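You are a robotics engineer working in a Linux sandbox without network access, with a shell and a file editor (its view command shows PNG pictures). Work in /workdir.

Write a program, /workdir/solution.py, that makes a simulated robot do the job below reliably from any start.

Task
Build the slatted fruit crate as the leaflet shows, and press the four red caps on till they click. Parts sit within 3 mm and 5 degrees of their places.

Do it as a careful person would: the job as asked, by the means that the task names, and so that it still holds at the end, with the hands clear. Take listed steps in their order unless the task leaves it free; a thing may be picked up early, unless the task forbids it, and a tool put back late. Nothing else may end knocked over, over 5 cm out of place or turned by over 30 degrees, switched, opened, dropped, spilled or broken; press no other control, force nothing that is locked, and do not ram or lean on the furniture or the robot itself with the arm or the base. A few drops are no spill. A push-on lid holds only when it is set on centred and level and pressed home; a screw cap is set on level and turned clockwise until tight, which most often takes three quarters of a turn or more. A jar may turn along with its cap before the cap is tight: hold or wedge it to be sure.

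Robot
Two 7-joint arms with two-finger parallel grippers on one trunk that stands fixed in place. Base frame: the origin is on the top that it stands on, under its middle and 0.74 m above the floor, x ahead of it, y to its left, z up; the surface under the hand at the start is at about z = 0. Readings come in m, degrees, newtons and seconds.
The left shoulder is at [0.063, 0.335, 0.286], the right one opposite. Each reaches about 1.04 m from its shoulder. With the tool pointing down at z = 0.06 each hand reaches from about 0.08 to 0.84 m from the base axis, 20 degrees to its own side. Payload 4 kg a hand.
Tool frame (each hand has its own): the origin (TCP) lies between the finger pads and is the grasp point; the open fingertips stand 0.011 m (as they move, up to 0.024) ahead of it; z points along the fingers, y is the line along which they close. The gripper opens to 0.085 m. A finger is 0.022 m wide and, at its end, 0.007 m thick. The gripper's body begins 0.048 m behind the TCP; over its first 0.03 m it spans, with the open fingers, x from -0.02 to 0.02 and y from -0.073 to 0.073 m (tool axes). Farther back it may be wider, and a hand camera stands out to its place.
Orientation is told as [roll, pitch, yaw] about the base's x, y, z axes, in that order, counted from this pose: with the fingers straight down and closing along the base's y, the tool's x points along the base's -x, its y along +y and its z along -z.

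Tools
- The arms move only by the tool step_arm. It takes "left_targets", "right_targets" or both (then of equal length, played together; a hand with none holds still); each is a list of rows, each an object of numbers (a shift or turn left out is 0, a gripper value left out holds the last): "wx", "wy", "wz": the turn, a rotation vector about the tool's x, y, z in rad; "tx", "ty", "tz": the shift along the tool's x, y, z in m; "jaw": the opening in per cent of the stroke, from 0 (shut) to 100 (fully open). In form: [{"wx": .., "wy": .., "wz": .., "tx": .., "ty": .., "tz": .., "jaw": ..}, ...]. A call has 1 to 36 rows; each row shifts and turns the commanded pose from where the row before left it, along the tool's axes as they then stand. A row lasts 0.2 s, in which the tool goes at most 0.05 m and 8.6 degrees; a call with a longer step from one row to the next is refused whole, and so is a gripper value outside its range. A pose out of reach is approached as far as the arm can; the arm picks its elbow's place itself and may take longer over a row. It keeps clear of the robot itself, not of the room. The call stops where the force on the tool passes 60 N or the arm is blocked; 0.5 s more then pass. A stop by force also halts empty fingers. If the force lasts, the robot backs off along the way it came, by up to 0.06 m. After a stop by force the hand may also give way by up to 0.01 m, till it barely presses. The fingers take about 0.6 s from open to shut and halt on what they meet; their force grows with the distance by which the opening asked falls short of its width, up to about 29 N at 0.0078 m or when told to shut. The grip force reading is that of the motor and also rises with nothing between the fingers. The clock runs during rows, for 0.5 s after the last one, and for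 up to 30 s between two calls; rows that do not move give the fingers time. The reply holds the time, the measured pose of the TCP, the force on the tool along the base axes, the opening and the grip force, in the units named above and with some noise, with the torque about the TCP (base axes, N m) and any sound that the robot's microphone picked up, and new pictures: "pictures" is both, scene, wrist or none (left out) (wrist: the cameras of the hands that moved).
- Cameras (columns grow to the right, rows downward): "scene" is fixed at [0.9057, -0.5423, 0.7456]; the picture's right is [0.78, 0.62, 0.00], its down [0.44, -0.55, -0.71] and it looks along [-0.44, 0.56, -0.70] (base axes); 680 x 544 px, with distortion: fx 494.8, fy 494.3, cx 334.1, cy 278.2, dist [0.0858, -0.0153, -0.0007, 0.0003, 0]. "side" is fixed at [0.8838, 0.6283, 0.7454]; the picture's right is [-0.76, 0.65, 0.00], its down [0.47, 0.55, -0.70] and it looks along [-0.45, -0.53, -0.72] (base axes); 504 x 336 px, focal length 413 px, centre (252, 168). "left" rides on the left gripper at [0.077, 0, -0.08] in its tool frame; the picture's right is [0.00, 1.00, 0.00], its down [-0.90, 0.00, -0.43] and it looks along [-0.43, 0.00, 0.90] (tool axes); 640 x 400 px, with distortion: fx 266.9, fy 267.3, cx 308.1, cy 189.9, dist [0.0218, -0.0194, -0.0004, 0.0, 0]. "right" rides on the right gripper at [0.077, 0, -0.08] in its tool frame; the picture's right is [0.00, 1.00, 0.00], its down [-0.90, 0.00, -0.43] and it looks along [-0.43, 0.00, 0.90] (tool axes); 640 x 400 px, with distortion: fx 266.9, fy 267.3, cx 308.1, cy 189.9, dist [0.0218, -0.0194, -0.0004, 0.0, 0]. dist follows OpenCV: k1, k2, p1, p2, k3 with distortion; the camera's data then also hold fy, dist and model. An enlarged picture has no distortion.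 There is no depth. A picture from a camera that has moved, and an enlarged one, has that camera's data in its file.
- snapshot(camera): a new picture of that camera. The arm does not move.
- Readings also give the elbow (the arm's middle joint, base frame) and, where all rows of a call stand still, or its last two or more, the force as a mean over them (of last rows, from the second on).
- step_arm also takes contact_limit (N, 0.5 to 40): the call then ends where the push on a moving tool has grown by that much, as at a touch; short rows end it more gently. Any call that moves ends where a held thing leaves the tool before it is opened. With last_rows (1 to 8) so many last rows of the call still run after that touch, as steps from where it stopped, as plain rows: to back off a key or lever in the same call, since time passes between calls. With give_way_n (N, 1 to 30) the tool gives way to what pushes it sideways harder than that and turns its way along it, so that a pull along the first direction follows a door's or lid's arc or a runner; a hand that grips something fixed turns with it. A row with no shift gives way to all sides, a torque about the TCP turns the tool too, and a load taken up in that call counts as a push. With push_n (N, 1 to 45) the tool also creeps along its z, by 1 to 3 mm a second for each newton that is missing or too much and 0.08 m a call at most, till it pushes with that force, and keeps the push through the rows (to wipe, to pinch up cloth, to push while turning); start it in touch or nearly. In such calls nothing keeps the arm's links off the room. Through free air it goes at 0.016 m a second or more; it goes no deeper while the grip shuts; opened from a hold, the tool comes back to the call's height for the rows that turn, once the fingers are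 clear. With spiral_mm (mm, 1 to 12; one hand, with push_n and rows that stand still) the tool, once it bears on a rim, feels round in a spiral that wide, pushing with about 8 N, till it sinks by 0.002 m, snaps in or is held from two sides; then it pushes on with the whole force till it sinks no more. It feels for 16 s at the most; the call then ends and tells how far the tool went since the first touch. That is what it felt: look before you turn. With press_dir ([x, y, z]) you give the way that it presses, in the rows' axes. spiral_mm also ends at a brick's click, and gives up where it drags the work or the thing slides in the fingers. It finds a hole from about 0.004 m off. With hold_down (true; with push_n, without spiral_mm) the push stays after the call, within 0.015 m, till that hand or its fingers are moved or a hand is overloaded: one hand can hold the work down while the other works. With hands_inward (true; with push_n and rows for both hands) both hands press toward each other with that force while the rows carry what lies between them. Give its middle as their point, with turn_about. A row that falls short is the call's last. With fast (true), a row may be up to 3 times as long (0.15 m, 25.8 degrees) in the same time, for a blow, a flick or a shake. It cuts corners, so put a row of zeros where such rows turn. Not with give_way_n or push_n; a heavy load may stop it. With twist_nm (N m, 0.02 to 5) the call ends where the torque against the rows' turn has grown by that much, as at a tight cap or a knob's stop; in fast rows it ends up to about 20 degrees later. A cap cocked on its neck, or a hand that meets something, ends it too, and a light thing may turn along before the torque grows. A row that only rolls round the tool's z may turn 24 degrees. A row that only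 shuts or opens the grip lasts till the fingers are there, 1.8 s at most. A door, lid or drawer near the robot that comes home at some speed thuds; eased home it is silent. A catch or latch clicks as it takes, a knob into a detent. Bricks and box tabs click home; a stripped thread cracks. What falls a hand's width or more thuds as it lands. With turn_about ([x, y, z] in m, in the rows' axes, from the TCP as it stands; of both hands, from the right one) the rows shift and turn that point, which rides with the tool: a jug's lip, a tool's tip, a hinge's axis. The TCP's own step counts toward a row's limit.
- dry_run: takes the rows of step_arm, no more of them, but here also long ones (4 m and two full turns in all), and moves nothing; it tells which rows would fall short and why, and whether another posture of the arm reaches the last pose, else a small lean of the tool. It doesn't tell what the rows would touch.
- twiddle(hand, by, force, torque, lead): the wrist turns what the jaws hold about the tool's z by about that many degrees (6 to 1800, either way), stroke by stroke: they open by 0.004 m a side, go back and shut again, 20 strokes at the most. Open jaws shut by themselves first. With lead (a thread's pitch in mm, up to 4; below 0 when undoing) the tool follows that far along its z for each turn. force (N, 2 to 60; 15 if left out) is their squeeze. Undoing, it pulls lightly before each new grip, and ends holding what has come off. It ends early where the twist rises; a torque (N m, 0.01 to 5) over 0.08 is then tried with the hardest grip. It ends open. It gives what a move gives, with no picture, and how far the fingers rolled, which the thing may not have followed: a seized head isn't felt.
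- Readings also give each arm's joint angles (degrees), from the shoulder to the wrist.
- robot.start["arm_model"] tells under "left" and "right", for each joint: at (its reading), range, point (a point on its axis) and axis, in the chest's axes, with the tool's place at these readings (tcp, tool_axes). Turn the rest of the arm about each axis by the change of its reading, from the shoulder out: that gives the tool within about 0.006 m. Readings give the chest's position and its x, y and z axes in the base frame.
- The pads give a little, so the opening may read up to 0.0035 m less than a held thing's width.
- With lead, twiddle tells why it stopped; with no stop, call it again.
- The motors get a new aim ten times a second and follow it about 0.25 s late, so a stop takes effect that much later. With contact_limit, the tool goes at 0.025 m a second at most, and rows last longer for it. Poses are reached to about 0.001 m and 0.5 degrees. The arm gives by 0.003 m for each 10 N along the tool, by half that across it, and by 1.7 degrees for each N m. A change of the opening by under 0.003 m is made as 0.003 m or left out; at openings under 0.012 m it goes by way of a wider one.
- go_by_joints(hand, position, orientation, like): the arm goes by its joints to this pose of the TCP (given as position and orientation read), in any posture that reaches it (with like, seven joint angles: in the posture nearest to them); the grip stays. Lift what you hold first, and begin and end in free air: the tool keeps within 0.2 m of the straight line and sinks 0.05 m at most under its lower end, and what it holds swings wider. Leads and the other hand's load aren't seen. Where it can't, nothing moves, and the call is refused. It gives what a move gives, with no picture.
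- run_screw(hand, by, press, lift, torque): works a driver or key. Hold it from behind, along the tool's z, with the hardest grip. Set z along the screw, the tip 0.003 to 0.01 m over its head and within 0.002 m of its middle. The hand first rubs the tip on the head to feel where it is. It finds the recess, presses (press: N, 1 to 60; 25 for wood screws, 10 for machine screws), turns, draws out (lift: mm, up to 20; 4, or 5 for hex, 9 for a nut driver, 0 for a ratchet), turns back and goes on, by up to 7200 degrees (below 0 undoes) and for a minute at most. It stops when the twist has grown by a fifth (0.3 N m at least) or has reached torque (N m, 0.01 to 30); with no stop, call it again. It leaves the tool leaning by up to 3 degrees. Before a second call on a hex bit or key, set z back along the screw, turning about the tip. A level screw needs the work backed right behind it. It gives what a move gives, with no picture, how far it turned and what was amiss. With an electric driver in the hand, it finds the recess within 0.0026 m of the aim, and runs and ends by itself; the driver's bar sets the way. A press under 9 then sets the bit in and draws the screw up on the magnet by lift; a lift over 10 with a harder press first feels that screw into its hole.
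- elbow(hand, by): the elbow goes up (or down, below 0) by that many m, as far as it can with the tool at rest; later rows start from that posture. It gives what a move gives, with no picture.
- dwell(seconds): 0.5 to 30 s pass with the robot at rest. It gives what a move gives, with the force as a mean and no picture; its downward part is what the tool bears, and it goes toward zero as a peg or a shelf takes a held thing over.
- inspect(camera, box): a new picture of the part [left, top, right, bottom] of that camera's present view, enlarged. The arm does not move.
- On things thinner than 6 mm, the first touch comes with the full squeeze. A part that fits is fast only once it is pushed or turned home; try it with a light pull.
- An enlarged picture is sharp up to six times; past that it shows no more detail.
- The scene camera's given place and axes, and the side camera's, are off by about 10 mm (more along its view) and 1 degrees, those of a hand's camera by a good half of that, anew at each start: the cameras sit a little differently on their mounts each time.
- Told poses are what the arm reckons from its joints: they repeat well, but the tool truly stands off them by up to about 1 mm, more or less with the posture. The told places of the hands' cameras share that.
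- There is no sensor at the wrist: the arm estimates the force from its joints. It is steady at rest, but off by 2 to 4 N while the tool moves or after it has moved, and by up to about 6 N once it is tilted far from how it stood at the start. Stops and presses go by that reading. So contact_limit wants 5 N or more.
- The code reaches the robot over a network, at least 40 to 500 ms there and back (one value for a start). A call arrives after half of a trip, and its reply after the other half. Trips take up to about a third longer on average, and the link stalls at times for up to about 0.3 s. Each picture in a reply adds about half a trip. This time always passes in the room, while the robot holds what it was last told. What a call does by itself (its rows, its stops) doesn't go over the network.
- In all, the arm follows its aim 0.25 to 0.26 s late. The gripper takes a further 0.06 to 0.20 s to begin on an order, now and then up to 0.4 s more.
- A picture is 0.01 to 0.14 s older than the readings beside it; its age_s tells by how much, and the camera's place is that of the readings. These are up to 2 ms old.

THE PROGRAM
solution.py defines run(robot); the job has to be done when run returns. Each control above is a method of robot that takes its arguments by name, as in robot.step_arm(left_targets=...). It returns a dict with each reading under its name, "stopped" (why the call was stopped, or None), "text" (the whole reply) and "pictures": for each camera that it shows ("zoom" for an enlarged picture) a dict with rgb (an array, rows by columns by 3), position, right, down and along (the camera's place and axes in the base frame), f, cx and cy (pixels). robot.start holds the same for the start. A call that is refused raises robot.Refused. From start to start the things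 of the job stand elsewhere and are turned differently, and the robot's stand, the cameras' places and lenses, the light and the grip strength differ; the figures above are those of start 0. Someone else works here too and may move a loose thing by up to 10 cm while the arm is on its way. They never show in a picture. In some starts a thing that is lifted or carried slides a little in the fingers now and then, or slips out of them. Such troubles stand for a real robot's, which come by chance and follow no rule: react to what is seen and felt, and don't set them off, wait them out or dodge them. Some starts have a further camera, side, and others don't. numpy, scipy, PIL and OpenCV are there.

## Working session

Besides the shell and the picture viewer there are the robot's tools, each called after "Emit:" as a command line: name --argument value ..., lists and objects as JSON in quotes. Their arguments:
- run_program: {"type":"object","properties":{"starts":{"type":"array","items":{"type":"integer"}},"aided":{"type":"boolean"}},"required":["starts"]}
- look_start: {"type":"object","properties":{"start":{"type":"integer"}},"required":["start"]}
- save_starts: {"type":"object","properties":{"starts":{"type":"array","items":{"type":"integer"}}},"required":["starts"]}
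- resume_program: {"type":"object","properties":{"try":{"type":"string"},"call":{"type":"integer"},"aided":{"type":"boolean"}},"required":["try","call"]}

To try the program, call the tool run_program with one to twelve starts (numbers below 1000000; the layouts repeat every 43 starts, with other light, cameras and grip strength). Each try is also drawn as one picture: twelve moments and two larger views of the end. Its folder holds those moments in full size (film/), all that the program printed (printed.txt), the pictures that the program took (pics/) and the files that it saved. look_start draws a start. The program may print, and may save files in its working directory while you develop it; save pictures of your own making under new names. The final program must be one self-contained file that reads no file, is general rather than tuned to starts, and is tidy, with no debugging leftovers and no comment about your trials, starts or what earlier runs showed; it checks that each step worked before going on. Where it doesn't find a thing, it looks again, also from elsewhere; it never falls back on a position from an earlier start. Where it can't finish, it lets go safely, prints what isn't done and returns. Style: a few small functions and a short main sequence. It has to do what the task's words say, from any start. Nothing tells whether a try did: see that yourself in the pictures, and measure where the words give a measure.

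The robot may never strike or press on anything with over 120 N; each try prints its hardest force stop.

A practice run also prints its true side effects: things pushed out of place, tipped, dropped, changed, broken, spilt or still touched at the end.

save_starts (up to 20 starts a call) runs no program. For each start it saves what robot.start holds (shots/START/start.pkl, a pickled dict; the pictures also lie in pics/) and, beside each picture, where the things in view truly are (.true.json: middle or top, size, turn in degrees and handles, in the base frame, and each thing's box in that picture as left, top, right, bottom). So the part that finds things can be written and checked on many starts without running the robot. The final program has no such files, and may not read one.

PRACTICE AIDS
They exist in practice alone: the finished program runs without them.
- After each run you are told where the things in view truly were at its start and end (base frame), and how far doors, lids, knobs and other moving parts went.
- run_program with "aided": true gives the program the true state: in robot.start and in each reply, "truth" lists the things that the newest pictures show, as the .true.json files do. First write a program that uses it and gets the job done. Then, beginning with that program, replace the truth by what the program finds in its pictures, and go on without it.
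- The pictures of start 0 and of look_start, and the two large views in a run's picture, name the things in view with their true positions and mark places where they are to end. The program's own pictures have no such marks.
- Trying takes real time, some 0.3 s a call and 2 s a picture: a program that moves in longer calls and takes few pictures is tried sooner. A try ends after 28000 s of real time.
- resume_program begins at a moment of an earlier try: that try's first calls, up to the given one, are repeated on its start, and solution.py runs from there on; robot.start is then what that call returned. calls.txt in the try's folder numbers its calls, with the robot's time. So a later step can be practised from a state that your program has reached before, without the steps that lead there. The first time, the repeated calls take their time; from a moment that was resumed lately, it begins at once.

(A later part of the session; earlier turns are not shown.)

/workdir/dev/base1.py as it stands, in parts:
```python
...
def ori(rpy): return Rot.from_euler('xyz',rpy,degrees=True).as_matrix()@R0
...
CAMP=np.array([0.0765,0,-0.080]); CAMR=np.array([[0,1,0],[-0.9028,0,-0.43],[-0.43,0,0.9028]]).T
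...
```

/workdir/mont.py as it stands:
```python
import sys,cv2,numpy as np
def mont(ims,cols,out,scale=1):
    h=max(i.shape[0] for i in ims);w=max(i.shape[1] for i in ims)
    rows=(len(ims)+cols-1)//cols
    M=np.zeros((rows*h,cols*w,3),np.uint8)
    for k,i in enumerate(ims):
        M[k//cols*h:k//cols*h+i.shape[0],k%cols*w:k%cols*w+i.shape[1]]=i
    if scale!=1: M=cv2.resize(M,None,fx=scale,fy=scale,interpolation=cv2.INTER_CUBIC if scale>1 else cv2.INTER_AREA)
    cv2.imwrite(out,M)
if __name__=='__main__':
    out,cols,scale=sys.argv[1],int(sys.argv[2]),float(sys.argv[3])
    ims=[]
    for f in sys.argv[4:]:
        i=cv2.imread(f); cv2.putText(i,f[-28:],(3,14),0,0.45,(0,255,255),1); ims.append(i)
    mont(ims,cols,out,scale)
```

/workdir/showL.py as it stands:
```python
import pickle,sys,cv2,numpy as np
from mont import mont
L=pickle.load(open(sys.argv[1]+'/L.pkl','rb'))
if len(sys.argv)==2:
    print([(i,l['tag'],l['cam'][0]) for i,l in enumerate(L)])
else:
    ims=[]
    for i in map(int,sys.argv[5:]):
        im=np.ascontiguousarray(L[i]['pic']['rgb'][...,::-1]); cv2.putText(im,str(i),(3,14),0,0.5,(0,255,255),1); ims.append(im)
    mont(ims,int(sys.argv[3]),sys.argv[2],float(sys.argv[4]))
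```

View /workdir/v/a.png

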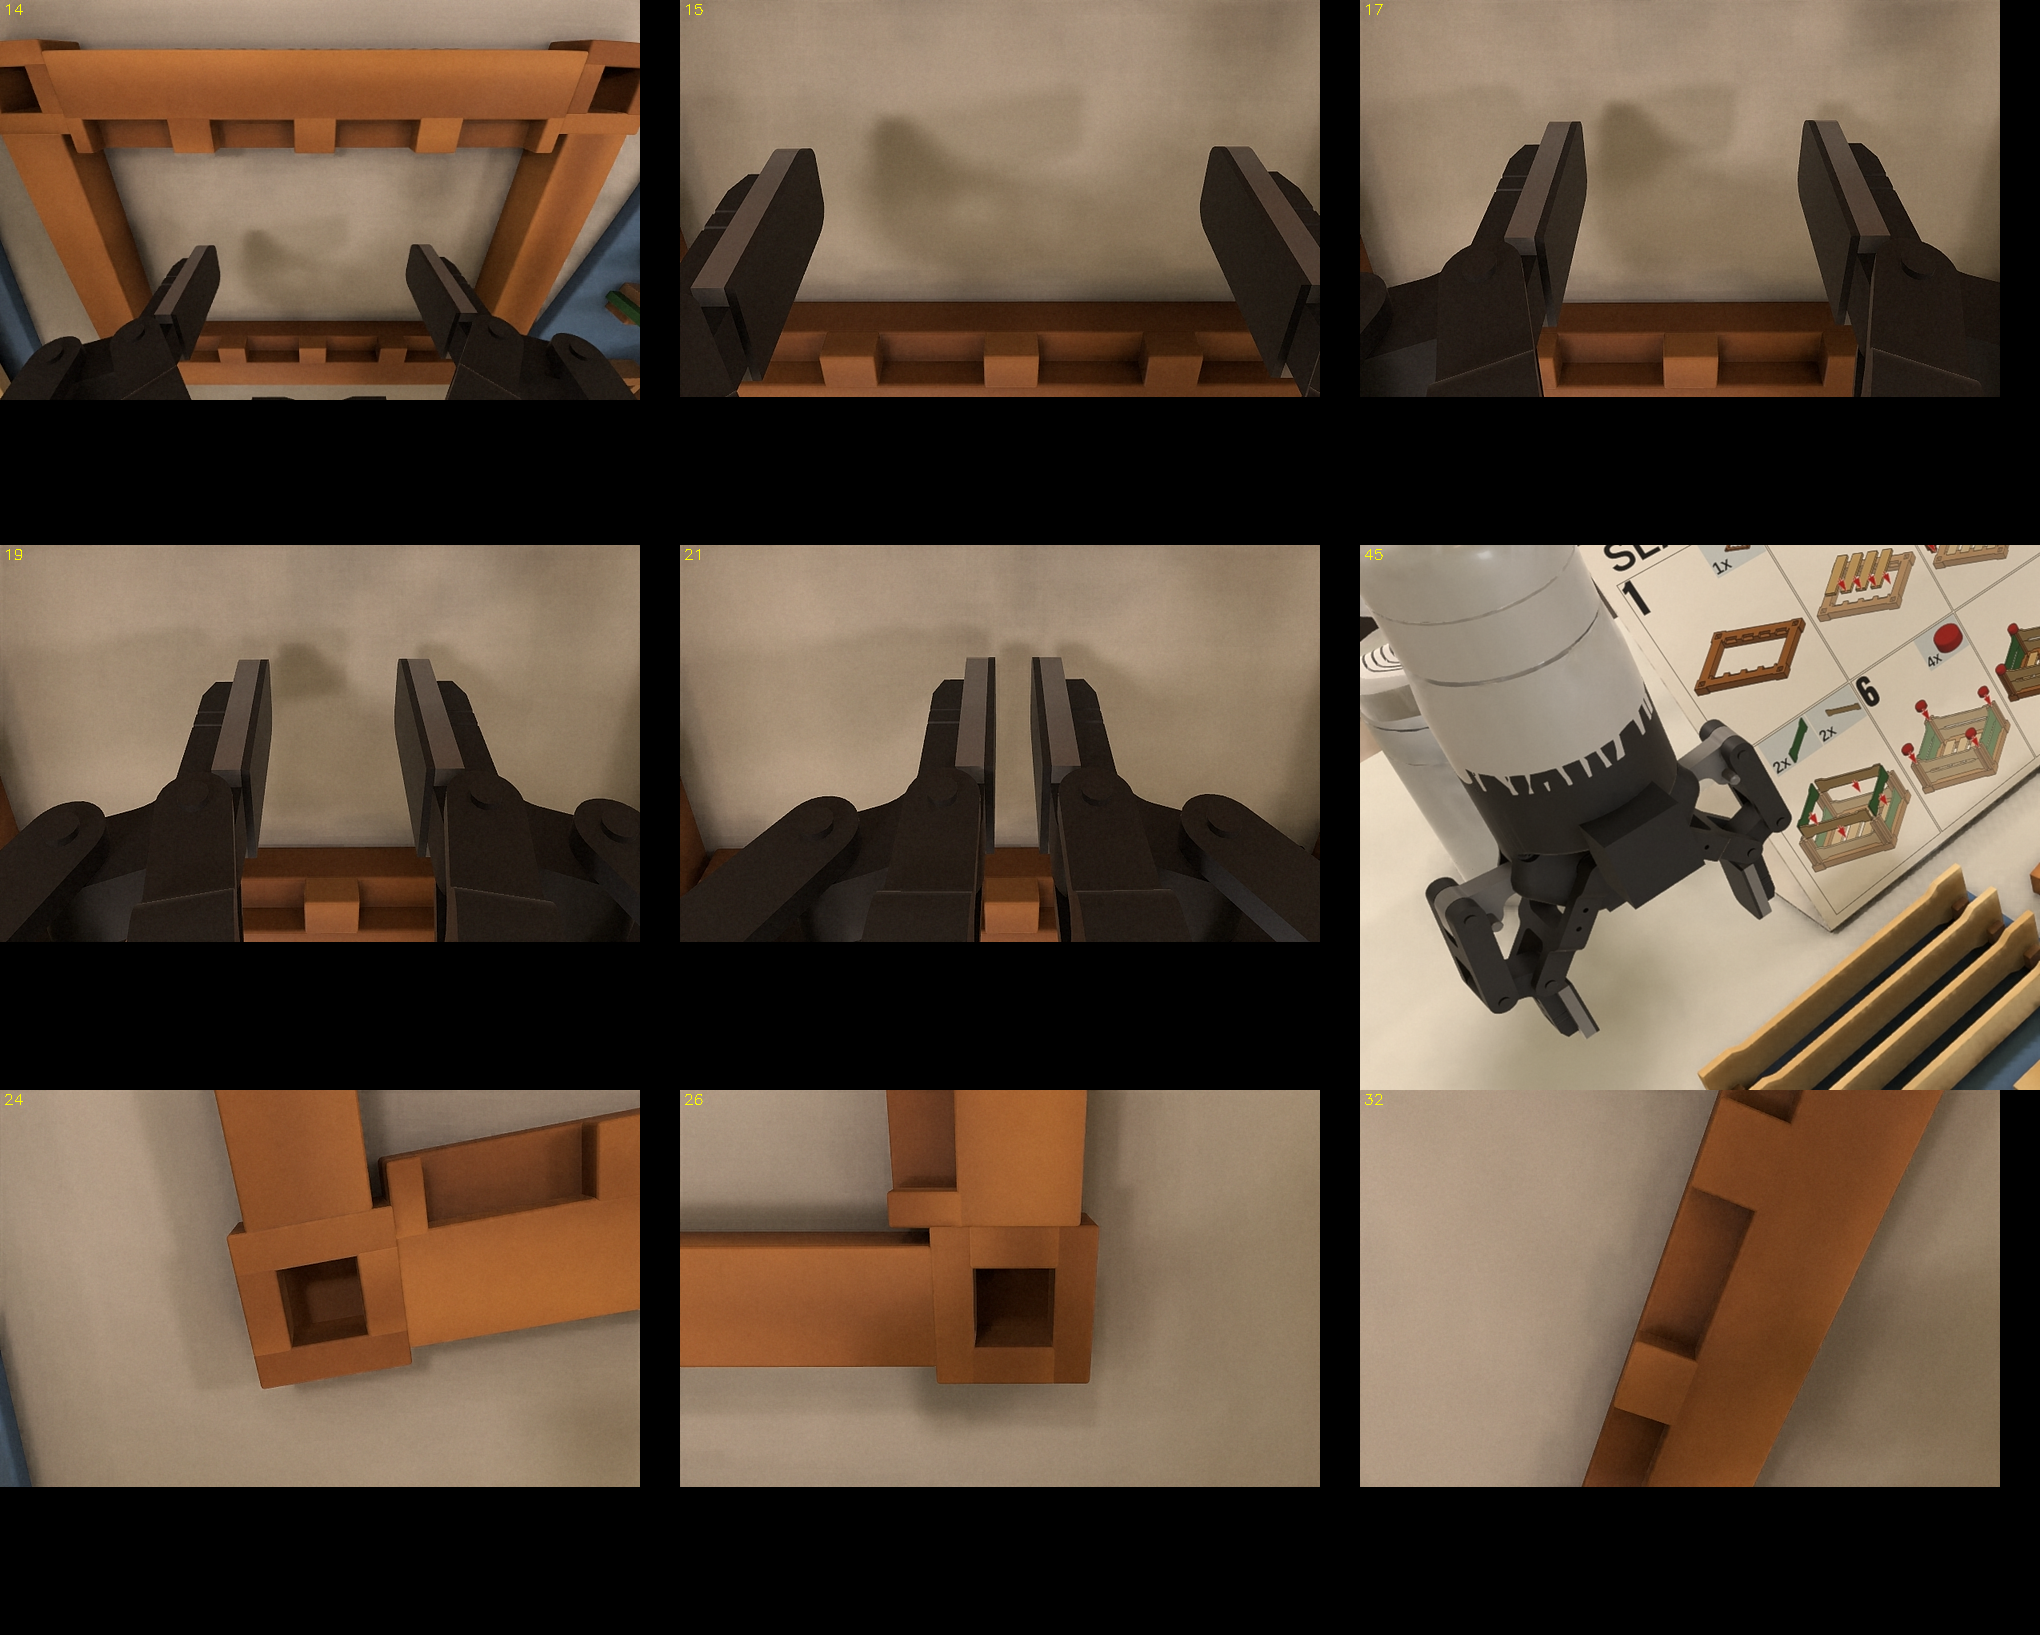

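View /workdir/v/b.png

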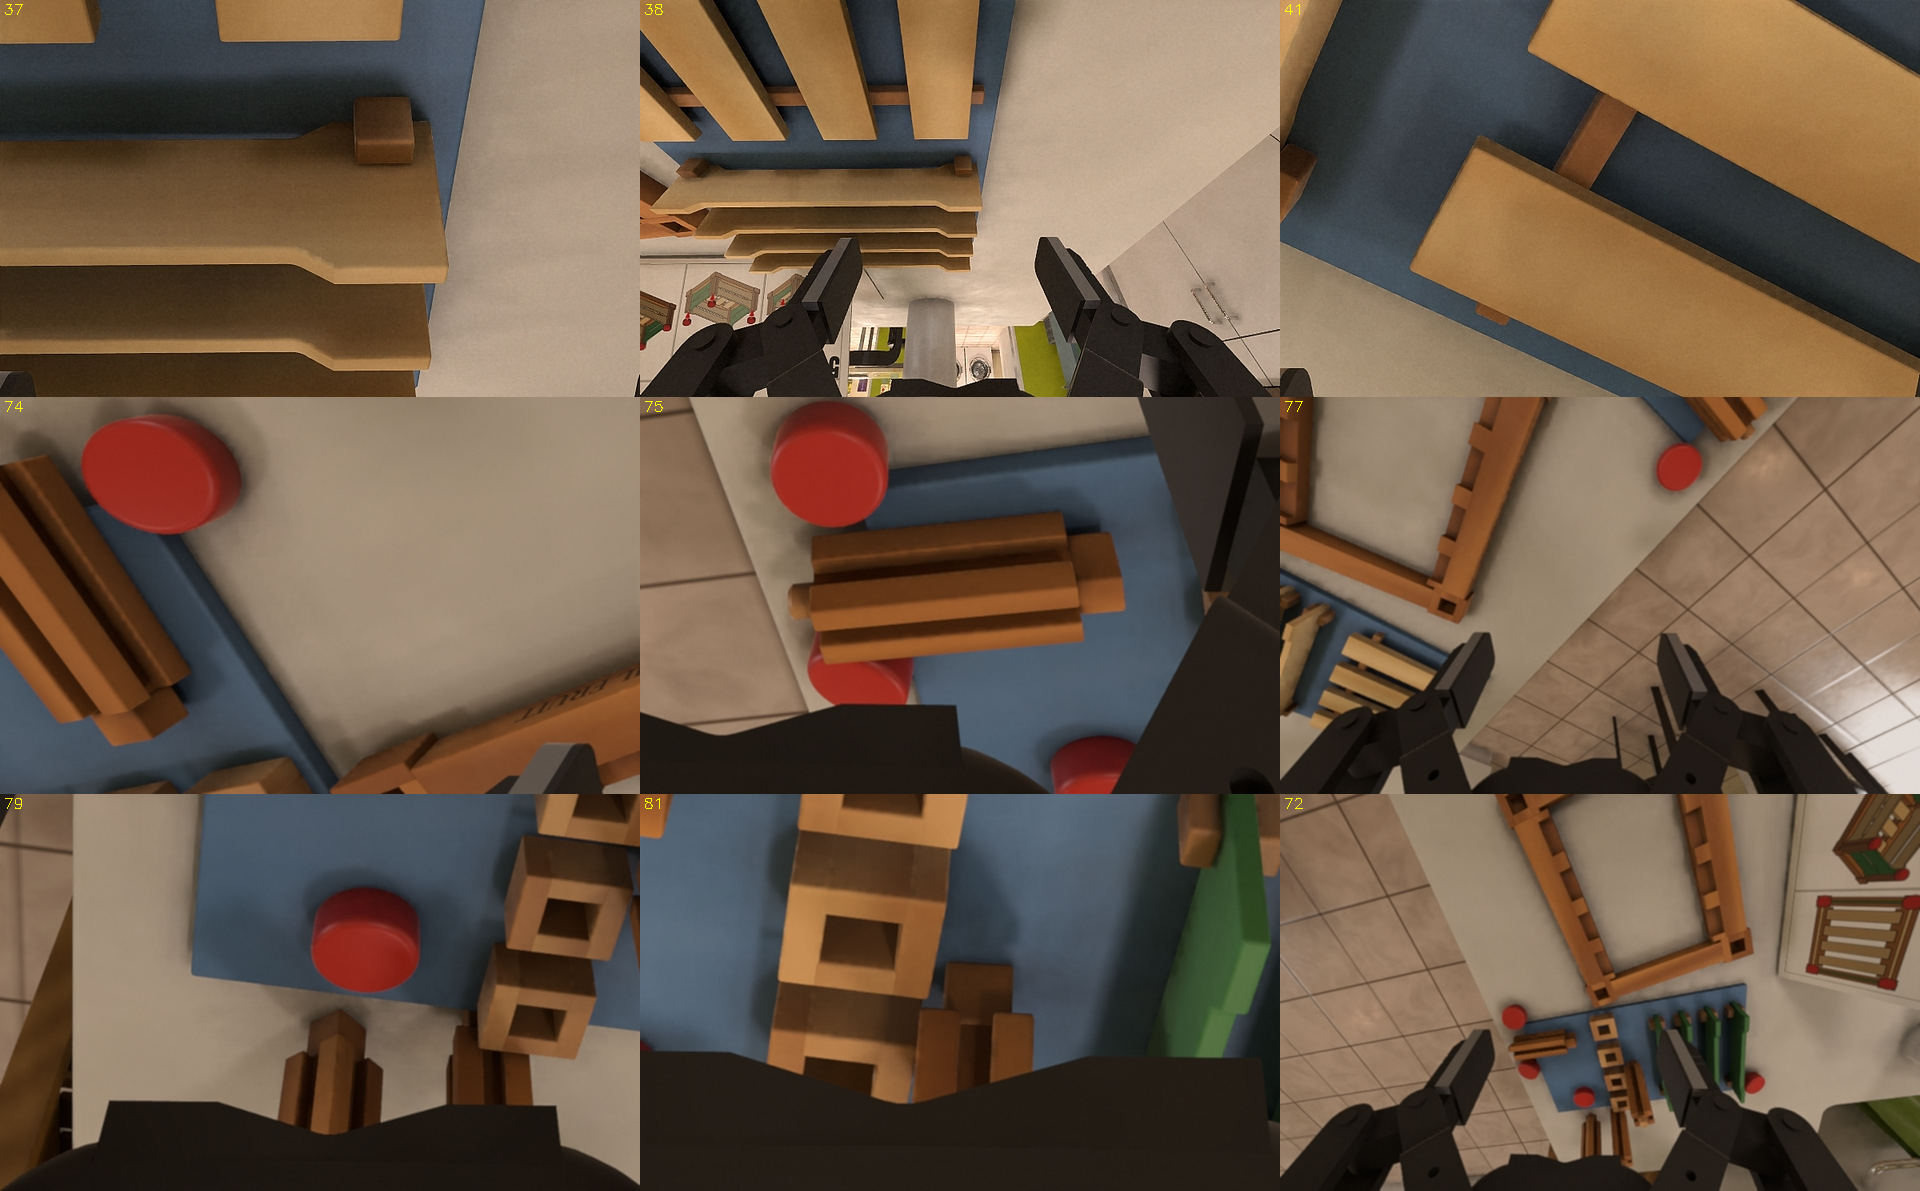

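```bash
cd /workdir; python3 - <<'E'
import pickle,numpy as np,sys
sys.path.insert(0,'dev')
from base1 import *
np.set_printoptions(precision=4,suppress=True,linewidth=200)
L=pickle.load(open('runs/004_start0/L.pkl','rb'))
def want(target,dist,yaw,pitch=0,roll=0,up=12):
    R=ori([roll,pitch,yaw]); a=np.radians(up)
    ray=R@CAMR@np.array([0,-np.sin(a),np.cos(a)])
    return np.array(target)-ray*dist-R@CAMP
F=np.array([0.461,0.019,0.02])
for h,i0 in(('right',0),('left',46)):
  sg=1 if h=='right' else -1
  for k,(yaw,pitch,roll,d) in enumerate([(0,0,0,.27),(70,0,0,.25),(-70,0,0,.25),(sg*-140,0,0,.25),(0,20,0,.25),(0,0,20,.25),(0,0,-20,.25)]):
    r=L[i0+2*k]['read']
    print(h,want(F,d+(0.03 if h=='left' else 0),yaw,pitch,roll),r[h+'_position'],(roll,pitch,yaw),r[h+'_orientation'],r[h+'_joint angles'],r[h+'_ft_force'])
for i in (34,35,36,37,39,41,43,45,60,70,71,72,73,74):
    r=L[i]['read'];h='left' if i>45 else 'right'
    print(i,r[h+'_position'],r[h+'_orientation'],r[h+'_joint angles'],r[h+'_ft_force'])
print(L[48]['read'].keys())
print([(L[i]['read']['right_width'],L[i]['read']['right_gripper_force']) for i in range(14,24,2)])
A=[]
for l in L:
    h=l['cam']
    if h=='scene': continue
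    d=l['read'];p=np.array(d[h+'_position']);R=ori(d[h+'_orientation']);c=l['pic']
    A.append(np.r_[R.T@(c['position']-p),R.T@c['along'],R.T@c['right']])
A=np.array(A);print(A[0:14:2]*1000);print(A[45:59:2]*1000);print(A[14:24]*1000)
E
```

```text
right [0.4746 0.019  0.2026] [0.4747, 0.0191, 0.2022] (0, 0, 0) [0.0, -0.1, 0.2] [38.3, 36.3, -3.0, 74.9, 1.9, 68.8, 138.8] [-1.7, 0.0, -1.0]
right [0.4673 0.0362 0.1831] [0.4672, 0.0368, 0.1829] (0, 0, 70) [0.2, -0.1, 70.0] [12.7, 53.7, -64.8, 73.8, 47.5, 80.4, 175.5] [0.6, -1.6, -1.9]
right [0.4673 0.0018 0.1831] [0.4675, 0.0021, 0.1824] (0, 0, -70) [-0.2, -0.1, -69.9] [20.2, 40.0, -33.9, 79.4, 22.8, 67.7, 53.4] [1.1, 1.7, -2.2]
right [0.447  0.0073 0.1831] [0.4468, 0.0071, 0.1829] (0, 0, -140) [-0.2, 0.0, -140.1] [31.0, 34.9, -16.3, 83.1, 10.1, 63.4, -9.2] [1.5, 1.3, -1.0]
right [0.534 0.019 0.167] [0.5336, 0.0188, 0.1666] (0, 20, 0) [0.1, 20.1, -0.1] [19.5, 66.0, -48.2, 36.0, 28.3, 102.3, 133.0] [0.2, 0.1, -0.2]
right [ 0.4793 -0.0368  0.1733] [0.4787, -0.0364, 0.1724] (20, 0, 0) [20.0, -0.1, 0.1] [-14.3, 49.5, -69.3, 95.8, 39.1, 52.5, 118.4] [0.8, 0.8, -0.3]
right [0.4793 0.0748 0.1733] [0.4795, 0.0749, 0.1729] (-20, 0, 0) [-19.7, -0.1, -0.2] [37.5, 62.3, -45.2, 42.7, 47.1, 103.4, 114.0] [1.8, 0.3, -1.9]
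left [0.4676 0.019  0.2317] [0.4681, 0.0198, 0.2323] (0, 0, 0) [0.0, -0.1, 0.0] [76.1, 54.2, 87.6, 80.3, -54.2, 93.6, -175.3] [-0.8, 0.4, -0.2]
left [0.4649 0.0296 0.2123] [0.4662, 0.0224, 0.2283] (0, 0, 70) [0.0, 0.1, 11.4] [72.7, 73.6, 116.1, 81.2, -76.0, 117.4, -175.6] [0.6, -0.2, 0.6]
left [0.4649 0.0084 0.2123] [0.4491, 0.0108, 0.2276] (0, 0, -70) [0.0, -0.2, -128.4] [78.6, 50.3, 82.2, 82.9, -49.8, 88.7, -50.6] [-1.5, 0.2, 0.3]
left [0.4524 0.0263 0.2123] [0.4571, 0.0309, 0.2281] (0, 0, 140) [0.0, 0.0, 81.4] [65.3, 34.5, 48.2, 83.7, -26.1, 73.4, 83.9] [-0.3, 1.4, 0.5]
left [0.5374 0.019  0.1968] [0.4935, -0.0437, 0.2129] (0, 20, 0) [0.9, 19.4, -54.9] [31.2, 66.9, -65.2, 31.0, 56.8, 117.3, 175.4] [-0.3, -0.3, -0.5]
left [ 0.4723 -0.0468  0.2007] [0.4025, -0.027, 0.2154] (20, 0, 0) [20.7, -0.6, -55.1] [23.0, 48.3, -69.3, 86.4, 61.5, 90.7, 137.1] [0.4, -1.3, 1.1]
left [0.4723 0.0848 0.2007] [0.5105, 0.0474, 0.2169] (-20, 0, 0) [-19.3, -0.8, -55.1] [-5.7, 64.7, -84.3, 64.9, 45.5, 93.4, 174.5] [-0.7, 0.4, -1.4]
34 [0.4927, -0.2749, 0.2014] [-0.1, 0.0, -0.1] [-32.9, 40.1, -67.1, 96.2, 39.0, 70.6, 136.7] [-0.4, 1.4, -1.5]
35 [0.4789, -0.2883, 0.2011] [0.1, 0.0, -90.2] [-25.4, 28.4, -44.9, 99.4, 22.5, 61.5, 62.7] [-0.5, 0.7, -1.2]
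36 [0.4647, -0.2749, 0.2008] [0.0, 0.1, -180.0] [-8.4, 21.8, -21.7, 102.2, 9.4, 57.7, -16.9] [-0.1, -0.3, -0.7]
37 [0.4869, -0.3597, 0.0975] [0.0, -24.7, 179.8] [-12.8, 48.8, -17.5, 80.2, 12.5, 77.9, -7.4] [-1.4, -0.2, -0.6]
39 [0.4592, -0.3623, 0.103] [0.0, -0.1, -90.1] [-34.9, 36.7, -44.2, 110.9, 35.1, 46.7, 61.2] [1.0, -0.5, -0.6]
41 [0.5309, -0.3426, 0.0932] [-0.1, 0.2, -60.3] [-31.1, 47.1, -49.1, 97.3, 41.7, 56.0, 85.9] [-0.4, 0.4, -1.0]
43 [0.5308, -0.3367, 0.0925] [0.2, 0.1, 56.5] [-34.9, 94.4, -115.5, 97.1, 91.2, 115.9, 175.5] [0.1, 0.1, -0.4]
45 [0.4447, -0.3947, 0.2495] [0.0, -0.2, -3.4] [-55.8, 60.3, -107.2, 99.4, 57.5, 99.8, 125.5] [-0.4, 0.4, -2.0]
60 [0.4406, 0.0303, 0.0587] [0.6, -1.0, -45.4] [2.7, 61.9, -66.9, 97.1, 63.6, 66.0, 136.8] [-1.1, 0.8, -0.7]
70 [0.5307, 0.0451, 0.2229] [1.1, -0.6, -73.3] [3.9, 77.9, -115.5, 70.8, 87.3, 117.3, 175.3] [-1.3, -0.7, -0.2]
71 [0.5388, 0.0542, 0.2226] [0.3, -1.2, -13.4] [-0.9, 64.8, -92.1, 70.0, 67.9, 99.8, 121.9] [-2.1, 0.2, 0.1]
72 [0.5306, 0.0672, 0.2225] [-1.1, -0.2, 77.0] [-3.2, 57.4, -80.9, 73.3, 57.3, 91.1, 35.1] [0.0, -0.4, 0.5]
73 [0.5171, 0.059, 0.223] [-0.1, 1.0, 167.1] [0.6, 47.7, -63.5, 75.0, 42.8, 81.2, -48.7] [-1.3, 0.0, 0.6]
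74 [0.5904, -0.0499, 0.1473] [-0.1, 1.0, 167.0] [18.9, 63.8, -55.9, 47.9, 49.0, 84.9, -44.0] [-1.1, 0.5, 1.1]
dict_keys(['stopped', 't', 'left_position', 'left_orientation', 'left_ft_force', 'left_mean force', 'left_moment', 'left_width', 'left_gripper_force', 'left_joint angles', 'left_elbow', 'right_position', 'right_orientation', 'right_ft_force', 'right_mean force', 'right_moment', 'right_width', 'right_gripper_force', 'right_joint angles', 'right_elbow', 'chest position', 'chest axes'])
[(0.0851, 0.0), (0.0512, 0.1), (0.0304, 0.1), (0.0083, 0.0), (0.0848, 0.1)]
[[  76.061    -0.034   -80.0329 -430.2259   -0.5073  902.7523   -1.8914  999.9995   -0.3967]
 [  76.505    -1.1198  -79.738  -429.9773   -0.5979  902.8552   -1.3774  999.9813   -0.107 ]
 [  77.1094    1.0497  -79.7389 -431.3223   -0.5446  902.2616   -1.3507 1000.0482    0.0115]
 [  77.9602    0.6431  -80.0027 -429.9554   -0.3612  902.8068   -1.9042 1000.0218   -0.4907]
 [  76.0483    0.1638  -80.3595 -430.7032   -0.9107  902.5553   -1.3729 1000.0054    0.3911]
 [  75.9162    0.2363  -80.0813 -430.3567   -1.3508  902.6254   -0.4359 1000.0952    1.2269]
 [  76.0643    0.2528  -79.788  -430.2853   -0.8239  902.7686   -1.7253  999.9831    0.1211]]
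[[  77.0596   -0.5     -80.5346 -430.5254   -0.4     902.5528   -1.1002 1000.       -0.0981]
 [  77.2941   -0.6632  -80.6652 -431.2854   -0.3421  902.2486   -0.6698  999.9964   -0.0012]
 [  76.3703    0.1133  -80.3671 -430.3282   -0.8255  902.7076   -1.8794  999.9667    0.0066]
 [  77.4584   -0.0837  -80.4    -430.6001   -1.7295  902.6      -1.5704 1000.0793    1.2   ]
 [  76.5876   -0.2778  -80.6534 -430.6678    0.4598  902.5024   -0.3347  999.9477   -0.6324]
 [  76.333    -0.2741  -80.6038 -430.3612    0.4738  902.5878   -0.6017 1000.0007   -0.789 ]
 [  76.6258   -0.5821  -80.4035 -429.7859    0.4631  902.8713   -0.4079  999.9739   -0.7077]]
[[  76.0596    0.0576  -80.0336 -431.3955   -1.5059  902.1651   -1.7647  999.9935    0.9125]
 [  76.0596    0.0576  -80.0336 -431.378    -1.6041  902.2654   -1.7647  999.9935    0.9125]
 [  75.8747    0.0132  -80.0001 -431.1961   -0.7385  902.3001   -1.2626  999.9739    0.1453]
 [  75.8747    0.0132  -80.0001 -431.1961   -0.7385  902.3001   -1.2626  999.9737    0.2453]
 [  75.8747    0.0132  -80.0001 -431.1961   -0.7385  902.3001   -1.2626  999.9739    0.1453]
 [  75.892    -0.0853  -80.0003 -431.1961   -0.7385  902.3001   -1.2626  999.9739    0.1453]
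 [  75.892    -0.0853  -80.0003 -431.1961   -0.7385  902.3001   -1.2626  999.9739    0.1453]
 [  75.892    -0.0853  -80.0003 -431.1961   -0.7385  902.3001   -1.2626  999.9739    0.1453]
 [  75.892    -0.0853  -80.0003 -431.1961   -0.7385  902.3001   -1.2626  999.9739    0.1453]
 [  75.8747    0.0132  -80.0001 -431.2134   -0.64    902.3003   -1.2626  999.9739    0.1453]]
```

```bash
cd /workdir; cat > dev/base2.py <<'E'
import numpy as np, cv2, pickle, time
from scipy.spatial.transform import Rotation
np.set_printoptions(precision=2,suppress=True,linewidth=200)
def pose(at=(0,0,0),turn=(0,0,0)):
    T=np.eye(4);T[:3,:3]=Rotation.from_rotvec(np.array(turn,float),degrees=True).as_matrix();T[:3,3]=at;return T
def turn_of(T): return Rotation.from_matrix(T[:3,:3]).as_rotvec(degrees=True)
inv=np.linalg.inv
DOWN=pose(turn=(180,0,0))
MOUNT=pose((77,0,-80),(0,-25.47,0))@pose(turn=(0,0,90))
def down(at,yaw,lean=(0,0)): return pose(at,(*lean,0))@pose(turn=(0,0,yaw))@DOWN
def coords(T):
    z=-T[:3,2]; ax=np.cross([0,0,1],z); s=np.linalg.norm(ax)
    lean=ax/max(s,1e-9)*np.degrees(np.arctan2(s,z[2]))
    x=pose(turn=-lean)[:3,:3]@T[:3,0]
    return np.r_[T[:3,3],np.degrees(np.arctan2(x[1],x[0])),lean[:2]]
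def campose(pic):
    T=np.eye(4);T[:3,:3]=Rotation.from_matrix(np.array([pic['right'],pic['down'],pic['along']]).T).as_matrix();T[:3,3]=1000*np.array(pic['position']);return T
def readpose(r,h):
    T=np.eye(4);T[:3,:3]=Rotation.from_euler('xyz',r[h+'_orientation'],degrees=True).as_matrix()@np.diag([-1.,1,-1]);T[:3,3]=1000*np.array(r[h+'_position']);return T
class Ex:
    def __init__(s,robot): s.r=robot;s.last=robot.start;s.L=[]
    def tool(s,h): return readpose(s.last,h)
    def rows(s,way,step=45):
        out=[]
        for A,B in zip(way,way[1:]):
            a,b=coords(A),coords(B);n=int(max(1,np.ceil(np.linalg.norm((b-a)[:3])/step),np.ceil((abs(b[3]-a[3])+np.linalg.norm((b-a)[4:]))/8)))
            P=[down(c[:3],c[3],c[4:]) for c in np.linspace(a,b,n+1)]
            for p,q in zip(P,P[1:]):
                d=inv(p)@q;out.append(dict(zip(('wx','wy','wz','tx','ty','tz'),map(float,[*np.radians(turn_of(d)),*d[:3,3]/1000]))))
        return out
    def play(s,h,rows,**kw):
        for i in range(0,len(rows),36):
            s.last=s.r.step_arm(**{h+'_targets':rows[i:i+36]},**kw)
            extra=[l for l in s.last['text'].split('\n') if not l.startswith(('left','right','chest','t:'))]
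            if s.last['stopped'] or extra: print('stopped',s.last['stopped'],extra)
            if s.last['stopped']: break
    def go(s,h,*way,step=45,**kw): s.play(h,s.rows([s.tool(h),*way],step),**kw)
    def jaw(s,h,mm): s.play(h,[{'jaw':mm/0.85}])
    def keep(s,tag,cam,r):
        pic=list(r['pictures'].values())[0]
        s.L.append(dict(tag=tag,cam=cam,pic=pic,truth=r.get('truth'),read={k:v for k,v in s.last.items() if k not in('pictures','truth','text')}))
    def aim(s,h,target,dist,yaw,lean=(0,0),up=12):
        T=down((0,0,0),yaw,lean);C=T@MOUNT;a=np.radians(up)
        T[:3,3]=np.array(target)-C[:3,:3]@[0,-np.sin(a),np.cos(a)]*dist-C[:3,3]
        s.go(h,T);s.last=s.r.dwell(seconds=0.5)
        e=coords(s.tool(h))-coords(T)
        if abs(e).max()>2.5: print('off',e,s.last[h+'_joint angles'])
    def zoom(s,h,c,rad,tag=''):
        k=s.r.start['pictures'][h]
        C=s.tool(h)@MOUNT if h in('left','right') else campose(k)
        q=(inv(C)@[*c,1])[:3];H,W=k['rgb'].shape[:2]
        u,v=k['cx']+k['f']*q[0]/q[2],k['cy']+k['f']*q[1]/q[2]; hh=min(max(k['f']*rad/q[2],H/12),H/2); ww=hh*W/H
        u=np.clip(u,ww,W-ww);v=np.clip(v,hh,H-hh)
        r=s.r.inspect(camera=h,box=[int(u-ww),int(v-hh),int(u+ww),int(v+hh)]);s.keep(tag,h,r);return r
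E
cat dev/base2.py > solution.py; cat >> solution.py <<'E'
def run(robot):
    b=Ex(robot)
    t=time.process_time();A=np.random.rand(1000,1000)
    for i in range(30): np.exp(A)
    print('cpu',time.process_time()-t)
    b.go('right',down((420,-420,280),0));print(b.last['right_joint angles'])
    print(b.zoom('scene',[440,-420,340],110,'hand').keys())
    b.go('right',down((450,-300,180),60));b.zoom('scene',[460,-280,240],110,'hand');b.zoom('side',[460,-280,240],110,'hand')
    b.go('right',down((420,-420,280),0))
    h='left';F=[461,19,20]
    b.go(h,down((480,300,250),0))
    for yaw,lean,d in[(0,(0,0),250),(80,(0,0),250),(-100,(0,0),250),(-30,(0,15),280),(-30,(-20,0),280),(-20,(0,0),330)]:
        b.aim(h,F,d,yaw,lean);b.zoom(h,F,1000,'framez');print(b.last['left_joint angles'])
    b.go(h,down((480,20,70),10))
    for w in(85,50,26,6,85):
        b.jaw(h,w);b.last=robot.dwell(seconds=0.5);b.zoom(h,b.tool(h)[:3,3],max(20,w/2),'fingerz')
    for d in[(0.5,0,0),(0.5,0,0),(0.2,0,0),(-0.3,0,0),(-0.3,0,0),(-0.3,0,0),(0,0.3,0),(0,0.3,0),(0,-0.3,0),(0,-.3,0),(0,0,10),(0,0,10),(0,0,-10),(0,0,-10),(0,0,10),(0,0,0,.2),(0,0,0,.2),(0,0,0,-.2),(0,0,0,-.2)]:
        b.play(h,[dict(tx=d[0]/1000,ty=d[1]/1000,tz=d[2]/1000,wz=float(np.radians(d[3])) if len(d)>3 else 0)])
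        c1=coords(campose(robot.snapshot(camera=h)['pictures'][h])@inv(MOUNT));t1=coords(b.tool(h))
        b.last=robot.dwell(seconds=1)
        c2=coords(campose(robot.snapshot(camera=h)['pictures'][h])@inv(MOUNT))
        print(d,t1,c1,c2)
    b.go(h,down((480,20,220),10))
    T=[500,300,30]
    for yaw in(-100,-30,30,110): b.aim(h,T,290,yaw); b.zoom(h,T,1000,'ltray')
    for c,d,yaws in[([631,211,21],230,(-90,0,90)),([599,409,60],200,(-100,-30,30,110)),([505,288,100],150,(-90,0,90))]:
        for yaw in yaws: b.aim(h,c,d,yaw,up=0 if d<220 else 5); b.zoom(h,c,45 if d>150 else 22,'post');b.zoom(h,c,1000,'ltray')
    b.go(h,down((400,440,200),0))
    c=[340,392,7]
    for yaw in(0,-60,80): b.aim(h,c,170,yaw,up=0); b.zoom(h,c,30,'cap');b.zoom(h,c,1000,'ltray')
    pickle.dump(b.L,open('L.pkl','wb'))
E
```

```text
(no output)
```

Emit:
run_program --starts '[0]' --aided true

```text
start 0: the program ran to its end; ended at 131 s after 183 calls; force stops 0; side effects: none; picture: runs/005_start0/film.png
truly, at the start (base frame, m): crate bottom frame middle [0.461, 0.019, 0.01], turned 100.0 degrees; floor slat middle [0.573, -0.356, 0.02], turned 90.0 degrees; corner post middle [0.631, 0.211, 0.021], turned -5.0 degrees; long side slat middle [0.46, -0.275, 0.028], turned 90.0 degrees; green end slat middle [0.46, 0.28, 0.028], turned 90.0 degrees; floor slat middle [0.573, -0.302, 0.02], turned 90.0 degrees; corner post middle [0.505, 0.288, 0.06], turned -84.0 degrees; long side slat middle [0.425, -0.275, 0.028], turned 90.0 degrees; green end slat middle [0.425, 0.28, 0.028], turned 90.0 degrees; floor slat middle [0.573, -0.248, 0.02], turned 90.0 degrees; corner post middle [0.599, 0.409, 0.052], turned -133.0 degrees; long side slat middle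 [0.39, -0.275, 0.028], turned 90.0 degrees; green end slat middle [0.39, 0.28, 0.028], turned 90.0 degrees; floor slat middle [0.573, -0.194, 0.02], turned 90.0 degrees; corner post middle [0.546, 0.391, 0.052], turned -179.0 degrees; long side slat middle [0.355, -0.275, 0.028], turned 90.0 degrees
truly, at the end (base frame, m): crate bottom frame middle [0.461, 0.019, 0.01], turned 100.0 degrees; floor slat middle [0.573, -0.356, 0.02], turned 90.0 degrees; corner post middle [0.631, 0.211, 0.021], turned -5.0 degrees; long side slat middle [0.46, -0.275, 0.028], turned 90.0 degrees; green end slat middle [0.46, 0.28, 0.028], turned 90.0 degrees; floor slat middle [0.573, -0.302, 0.02], turned 90.0 degrees; corner post middle [0.505, 0.288, 0.06], turned -84.0 degrees; long side slat middle [0.425, -0.275, 0.028], turned 90.0 degrees; green end slat middle [0.425, 0.28, 0.028], turned 90.0 degrees; floor slat middle [0.573, -0.248, 0.02], turned 90.0 degrees; corner post middle [0.599, 0.409, 0.052], turned -133.0 degrees; long side slat middle [0.39, -0.275, 0.028], turned 90.0 degrees; green end slat middle [0.39, 0.28, 0.028], turned 90.0 degrees; floor slat middle [0.573, -0.194, 0.02], turned 90.0 degrees; corner post middle [0.546, 0.391, 0.052], turned -179.0 degrees; long side slat middle [0.355, -0.275, 0.028], turned 90.0 degrees
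1   -0.73] [ 430.8   382.29  276.08 -105.05    0.02   -0.72] [ 430.82  382.28  276.28 -105.05    0.01   -0.74]
(0, 0, 0, 0.2) [ 430.8   382.9   275.8  -105.      0.01   -0.73] [ 430.83  382.37  276.28 -105.05    0.01   -0.75] [ 430.84  382.27  276.28 -105.06    0.01   -0.74]
(0, 0, 0, 0.2) [ 430.8   382.7   275.7  -105.5     0.01   -0.73] [ 430.95  382.52  276.34 -105.58   -0.03   -0.77] [ 430.9   382.57  276.27 -105.56   -0.01   -0.75]
(0, 0, 0, -0.2) [ 430.8   382.9   275.8  -105.      0.01   -0.73] [ 430.83  382.47  276.28 -105.05    0.01   -0.75] [ 430.85  382.36  276.28 -105.05    0.     -0.75]
(0, 0, 0, -0.2) [ 430.8   382.9   275.7  -105.      0.01   -0.73] [ 430.84  382.37  276.28 -105.05    0.01   -0.75] [ 430.84  382.37  276.28 -105.05    0.01   -0.75]
off [-69.64  69.8   40.78  -4.     0.02  -0.73] [37.8, 67.6, 127.1, 102.4, -57.2, 117.5, -175.8]
off [-60.72  74.48  40.58 -74.     0.02  -0.73] [37.9, 67.6, 127.2, 102.5, -57.0, 117.4, -175.6]
off [ -61.42   84.92   39.48 -134.01    0.34   -1.12] [38.1, 67.7, 127.4, 103.2, -57.1, 117.0, -175.3]
off [ -73.93   89.08   39.38 -213.5    -0.04   -1.43] [38.0, 67.6, 127.5, 103.6, -57.2, 117.0, -175.4]
off [-200.8   171.63  113.42  -13.5    -0.04   -1.43] [38.1, 67.8, 127.4, 103.6, -57.4, 117.0, -175.6]
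off [-204.23  168.2   113.42 -103.5    -0.04   -1.43] [38.1, 67.8, 127.4, 103.6, -57.4, 117.0, -175.6]
off [-201.4   165.27  112.52 -193.     -0.02   -1.43] [38.0, 67.9, 127.4, 103.9, -57.4, 117.0, -175.8]
off [-164.94  -19.13  105.54   -3.      0.07   -1.45] [37.4, 68.7, 127.5, 103.8, -58.2, 117.5, -175.7]
off [-173.5   -23.1   104.24  -73.     -0.02   -1.43] [37.3, 68.8, 127.4, 103.7, -58.4, 117.4, -175.7]
off [-174.3   -31.5   103.24 -133.01    0.28   -1.91] [37.5, 68.9, 127.6, 104.4, -58.5, 117.0, -175.4]
off [-163.62  -34.56  102.34 -212.51    0.29   -1.91] [37.4, 69.0, 127.7, 104.6, -58.5, 117.0, -175.6]
off [-72.4   81.81 105.68 -12.51   0.29  -1.91] [37.5, 69.3, 127.5, 104.7, -58.7, 116.9, -175.7]
off [ -60.51   95.1   105.58 -102.01   -0.05   -2.14] [37.2, 69.0, 127.5, 105.1, -58.8, 116.9, -175.8]
off [ -73.8   107.69  104.08 -192.01   -0.05   -2.14] [36.9, 69.6, 128.0, 105.4, -58.9, 117.5, -175.1]
off [  93.29   -7.6   177.22 -101.01   -0.01   -2.14] [36.8, 69.8, 128.1, 105.8, -58.9, 117.4, -175.6]
off [ 84.35  -9.87 166.32 -39.01   0.07  -2.14] [36.4, 71.5, 128.8, 108.3, -59.0, 117.5, -175.2]
off [  82.68   -2.07  165.42 -178.51    0.09   -2.14] [36.3, 71.6, 128.8, 108.5, -59.0, 117.5, -175.5]
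```

```bash
cd /workdir; R=$(ls -d runs/* | tail -1); echo $R; cat $R/printed.txt; python3 showL.py $R | tr -d "' "; python3 -c "
import time,numpy as np
t=time.process_time();A=np.random.rand(1000,1000)
for i in range(30): np.exp(A)
print('cpu',time.process_time()-t)"
```

```text
runs/005_start0
cpu 0.038095292999999975
[-21.7, 69.0, -125.6, 100.7, 59.4, 117.4, 175.4]
dict_keys(['stopped', 'text', '2.81 times; it has an f, cx and cy of its own', 'truth', 'pictures'])
off [  -7.13  371.2   108.48 -105.8    -0.05   -0.19] [36.4, 64.7, 125.9, 98.5, -55.8, 117.5, -175.3]
[36.4, 64.7, 125.9, 98.5, -55.8, 117.5, -175.3]
off [ -23.34  389.28  107.58 -185.3    -0.05   -0.19] [36.5, 64.9, 126.0, 98.8, -55.8, 117.5, -175.6]
[36.5, 64.9, 126.0, 98.8, -55.8, 117.5, -175.6]
off [-30.46 347.92 105.38  -5.3    0.25  -0.59] [37.4, 65.3, 126.5, 99.7, -56.0, 117.2, -175.7]
[37.4, 65.3, 126.5, 99.7, -56.0, 117.2, -175.7]
off [-68.02 359.81  79.01 -75.3    0.25 -15.59] [37.6, 65.4, 126.6, 100.0, -55.9, 117.2, -175.6]
[37.6, 65.4, 126.6, 100.0, -55.9, 117.2, -175.6]
off [-18.5  293.7   88.71 -75.3   20.25  -0.59] [37.7, 65.4, 126.7, 100.1, -55.8, 117.1, -175.5]
[37.7, 65.4, 126.7, 100.1, -55.8, 117.1, -175.5]
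off [-29.38 364.56  25.68 -85.3    0.25  -0.59] [37.8, 65.5, 126.7, 100.4, -55.8, 117.1, -175.4]
[37.8, 65.5, 126.7, 100.4, -55.8, 117.1, -175.4]
(0.5, 0, 0) [ 430.7   382.7   285.3  -105.      0.01   -0.73] [ 430.98  382.14  285.66 -105.06   -0.01   -0.77] [ 430.97  382.14  285.66 -105.06   -0.01   -0.76]
(0.5, 0, 0) [ 430.7   382.8   285.3  -105.      0.01   -0.73] [ 431.07  382.14  285.65 -105.06   -0.01   -0.76] [ 430.97  382.14  285.65 -105.06   -0.01   -0.76]
(0.2, 0, 0) [ 430.5   381.3   285.5  -105.      0.01   -0.73] [ 430.91  381.58  285.68 -105.04    0.01   -0.73] [ 430.92  381.65  285.76 -105.05   -0.     -0.74]
(-0.3, 0, 0) [ 430.8   382.2   285.3  -105.      0.01   -0.73] [ 430.92  381.65  285.76 -105.05   -0.     -0.74] [ 430.92  381.65  285.76 -105.05   -0.     -0.74]
(-0.3, 0, 0) [ 430.8   382.2   285.3  -105.      0.01   -0.73] [ 430.92  381.65  285.76 -105.05   -0.     -0.74] [ 430.92  381.66  285.76 -105.05   -0.     -0.74]
(-0.3, 0, 0) [ 431.7   382.7   285.5  -105.      0.01   -0.73] [ 431.55  382.35  285.86 -105.05   -0.01   -0.75] [ 431.56  382.25  285.87 -105.06   -0.     -0.76]
(0, 0.3, 0) [ 431.7   382.6   285.5  -105.      0.01   -0.73] [ 431.56  382.25  285.87 -105.06   -0.     -0.76] [ 431.56  382.25  285.87 -105.06   -0.     -0.76]
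(0, 0.3, 0) [ 430.1   382.9   285.4  -105.      0.01   -0.73] [ 430.47  382.49  285.91 -105.05    0.03   -0.77] [ 430.45  382.5   285.81 -105.05    0.03   -0.76]
(0, -0.3, 0) [ 430.1   383.    285.4  -105.      0.01   -0.73] [ 430.45  382.5   285.81 -105.05    0.03   -0.76] [ 430.45  382.5   285.81 -105.05    0.03   -0.76]
(0, -0.3, 0) [ 431.    382.7   285.4  -105.      0.01   -0.73] [ 431.17  382.27  285.69 -105.06    0.01   -0.76] [ 431.18  382.26  285.68 -105.06    0.01   -0.77]
(0, 0, 10) [ 430.8   382.5   274.9  -105.      0.01   -0.73] [ 430.98  382.44  275.33 -105.03   -0.02   -0.73] [ 431.13  382.56  275.56 -105.05   -0.     -0.75]
(0, 0, 10) [ 430.9   382.9   265.2  -105.      0.01   -0.73] [ 431.19  382.58  265.7  -105.07    0.02   -0.77] [ 431.07  382.58  265.9  -105.06    0.02   -0.76]
(0, 0, -10) [ 430.3   383.    275.7  -105.      0.01   -0.73] [ 430.64  382.45  276.06 -105.05   -0.     -0.75] [ 430.75  382.55  275.97 -105.06   -0.     -0.75]
(0, 0, -10) [ 430.8   383.    285.4  -105.      0.01   -0.73] [ 430.83  382.26  285.77 -105.04   -0.     -0.76] [ 430.74  382.15  285.66 -105.05   -0.01   -0.75]
(0, 0, 10) [ 430.7   382.8   275.3  -105.      0.01   -0.73] [ 430.8   382.29  276.08 -105.05    0.02   -0.72] [ 430.82  382.28  276.28 -105.05    0.01   -0.74]
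(0, 0, 0, 0.2) [ 430.8   382.9   275.8  -105.      0.01   -0.73] [ 430.83  382.37  276.28 -105.05    0.01   -0.75] [ 430.84  382.27  276.28 -105.06    0.01   -0.74]
(0, 0, 0, 0.2) [ 430.8   382.7   275.7  -105.5     0.01   -0.73] [ 430.95  382.52  276.34 -105.58   -0.03   -0.77] [ 430.9   382.57  276.27 -105.56   -0.01   -0.75]
(0, 0, 0, -0.2) [ 430.8   382.9   275.8  -105.      0.01   -0.73] [ 430.83  382.47  276.28 -105.05    0.01   -0.75] [ 430.85  382.36  276.28 -105.05    0.     -0.75]
(0, 0, 0, -0.2) [ 430.8   382.9   275.7  -105.      0.01   -0.73] [ 430.84  382.37  276.28 -105.05    0.01   -0.75] [ 430.84  382.37  276.28 -105.05    0.01   -0.75]
off [-69.64  69.8   40.78  -4.     0.02  -0.73] [37.8, 67.6, 127.1, 102.4, -57.2, 117.5, -175.8]
off [-60.72  74.48  40.58 -74.     0.02  -0.73] [37.9, 67.6, 127.2, 102.5, -57.0, 117.4, -175.6]
off [ -61.42   84.92   39.48 -134.01    0.34   -1.12] [38.1, 67.7, 127.4, 103.2, -57.1, 117.0, -175.3]
off [ -73.93   89.08   39.38 -213.5    -0.04   -1.43] [38.0, 67.6, 127.5, 103.6, -57.2, 117.0, -175.4]
off [-200.8   171.63  113.42  -13.5    -0.04   -1.43] [38.1, 67.8, 127.4, 103.6, -57.4, 117.0, -175.6]
off [-204.23  168.2   113.42 -103.5    -0.04   -1.43] [38.1, 67.8, 127.4, 103.6, -57.4, 117.0, -175.6]
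off [-201.4   165.27  112.52 -193.     -0.02   -1.43] [38.0, 67.9, 127.4, 103.9, -57.4, 117.0, -175.8]
off [-164.94  -19.13  105.54   -3.      0.07   -1.45] [37.4, 68.7, 127.5, 103.8, -58.2, 117.5, -175.7]
off [-173.5   -23.1   104.24  -73.     -0.02   -1.43] [37.3, 68.8, 127.4, 103.7, -58.4, 117.4, -175.7]
off [-174.3   -31.5   103.24 -133.01    0.28   -1.91] [37.5, 68.9, 127.6, 104.4, -58.5, 117.0, -175.4]
off [-163.62  -34.56  102.34 -212.51    0.29   -1.91] [37.4, 69.0, 127.7, 104.6, -58.5, 117.0, -175.6]
off [-72.4   81.81 105.68 -12.51   0.29  -1.91] [37.5, 69.3, 127.5, 104.7, -58.7, 116.9, -175.7]
off [ -60.51   95.1   105.58 -102.01   -0.05   -2.14] [37.2, 69.0, 127.5, 105.1, -58.8, 116.9, -175.8]
off [ -73.8   107.69  104.08 -192.01   -0.05   -2.14] [36.9, 69.6, 128.0, 105.4, -58.9, 117.5, -175.1]
off [  93.29   -7.6   177.22 -101.01   -0.01   -2.14] [36.8, 69.8, 128.1, 105.8, -58.9, 117.4, -175.6]
off [ 84.35  -9.87 166.32 -39.01   0.07  -2.14] [36.4, 71.5, 128.8, 108.3, -59.0, 117.5, -175.2]
off [  82.68   -2.07  165.42 -178.51    0.09   -2.14] [36.3, 71.6, 128.8, 108.5, -59.0, 117.5, -175.5]
[(0,hand,s),(1,hand,s),(2,hand,s),(3,framez,l),(4,framez,l),(5,framez,l),(6,framez,l),(7,framez,l),(8,framez,l),(9,fingerz,l),(10,fingerz,l),(11,fingerz,l),(12,fingerz,l),(13,fingerz,l),(14,ltray,l),(15,ltray,l),(16,ltray,l),(17,ltray,l),(18,post,l),(19,ltray,l),(20,post,l),(21,ltray,l),(22,post,l),(23,ltray,l),(24,post,l),(25,ltray,l),(26,post,l),(27,ltray,l),(28,post,l),(29,ltray,l),(30,post,l),(31,ltray,l),(32,post,l),(33,ltray,l),(34,post,l),(35,ltray,l),(36,post,l),(37,ltray,l),(38,cap,l),(39,ltray,l),(40,cap,l),(41,ltray,l),(42,cap,l),(43,ltray,l)]
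cpu 0.0858999
```

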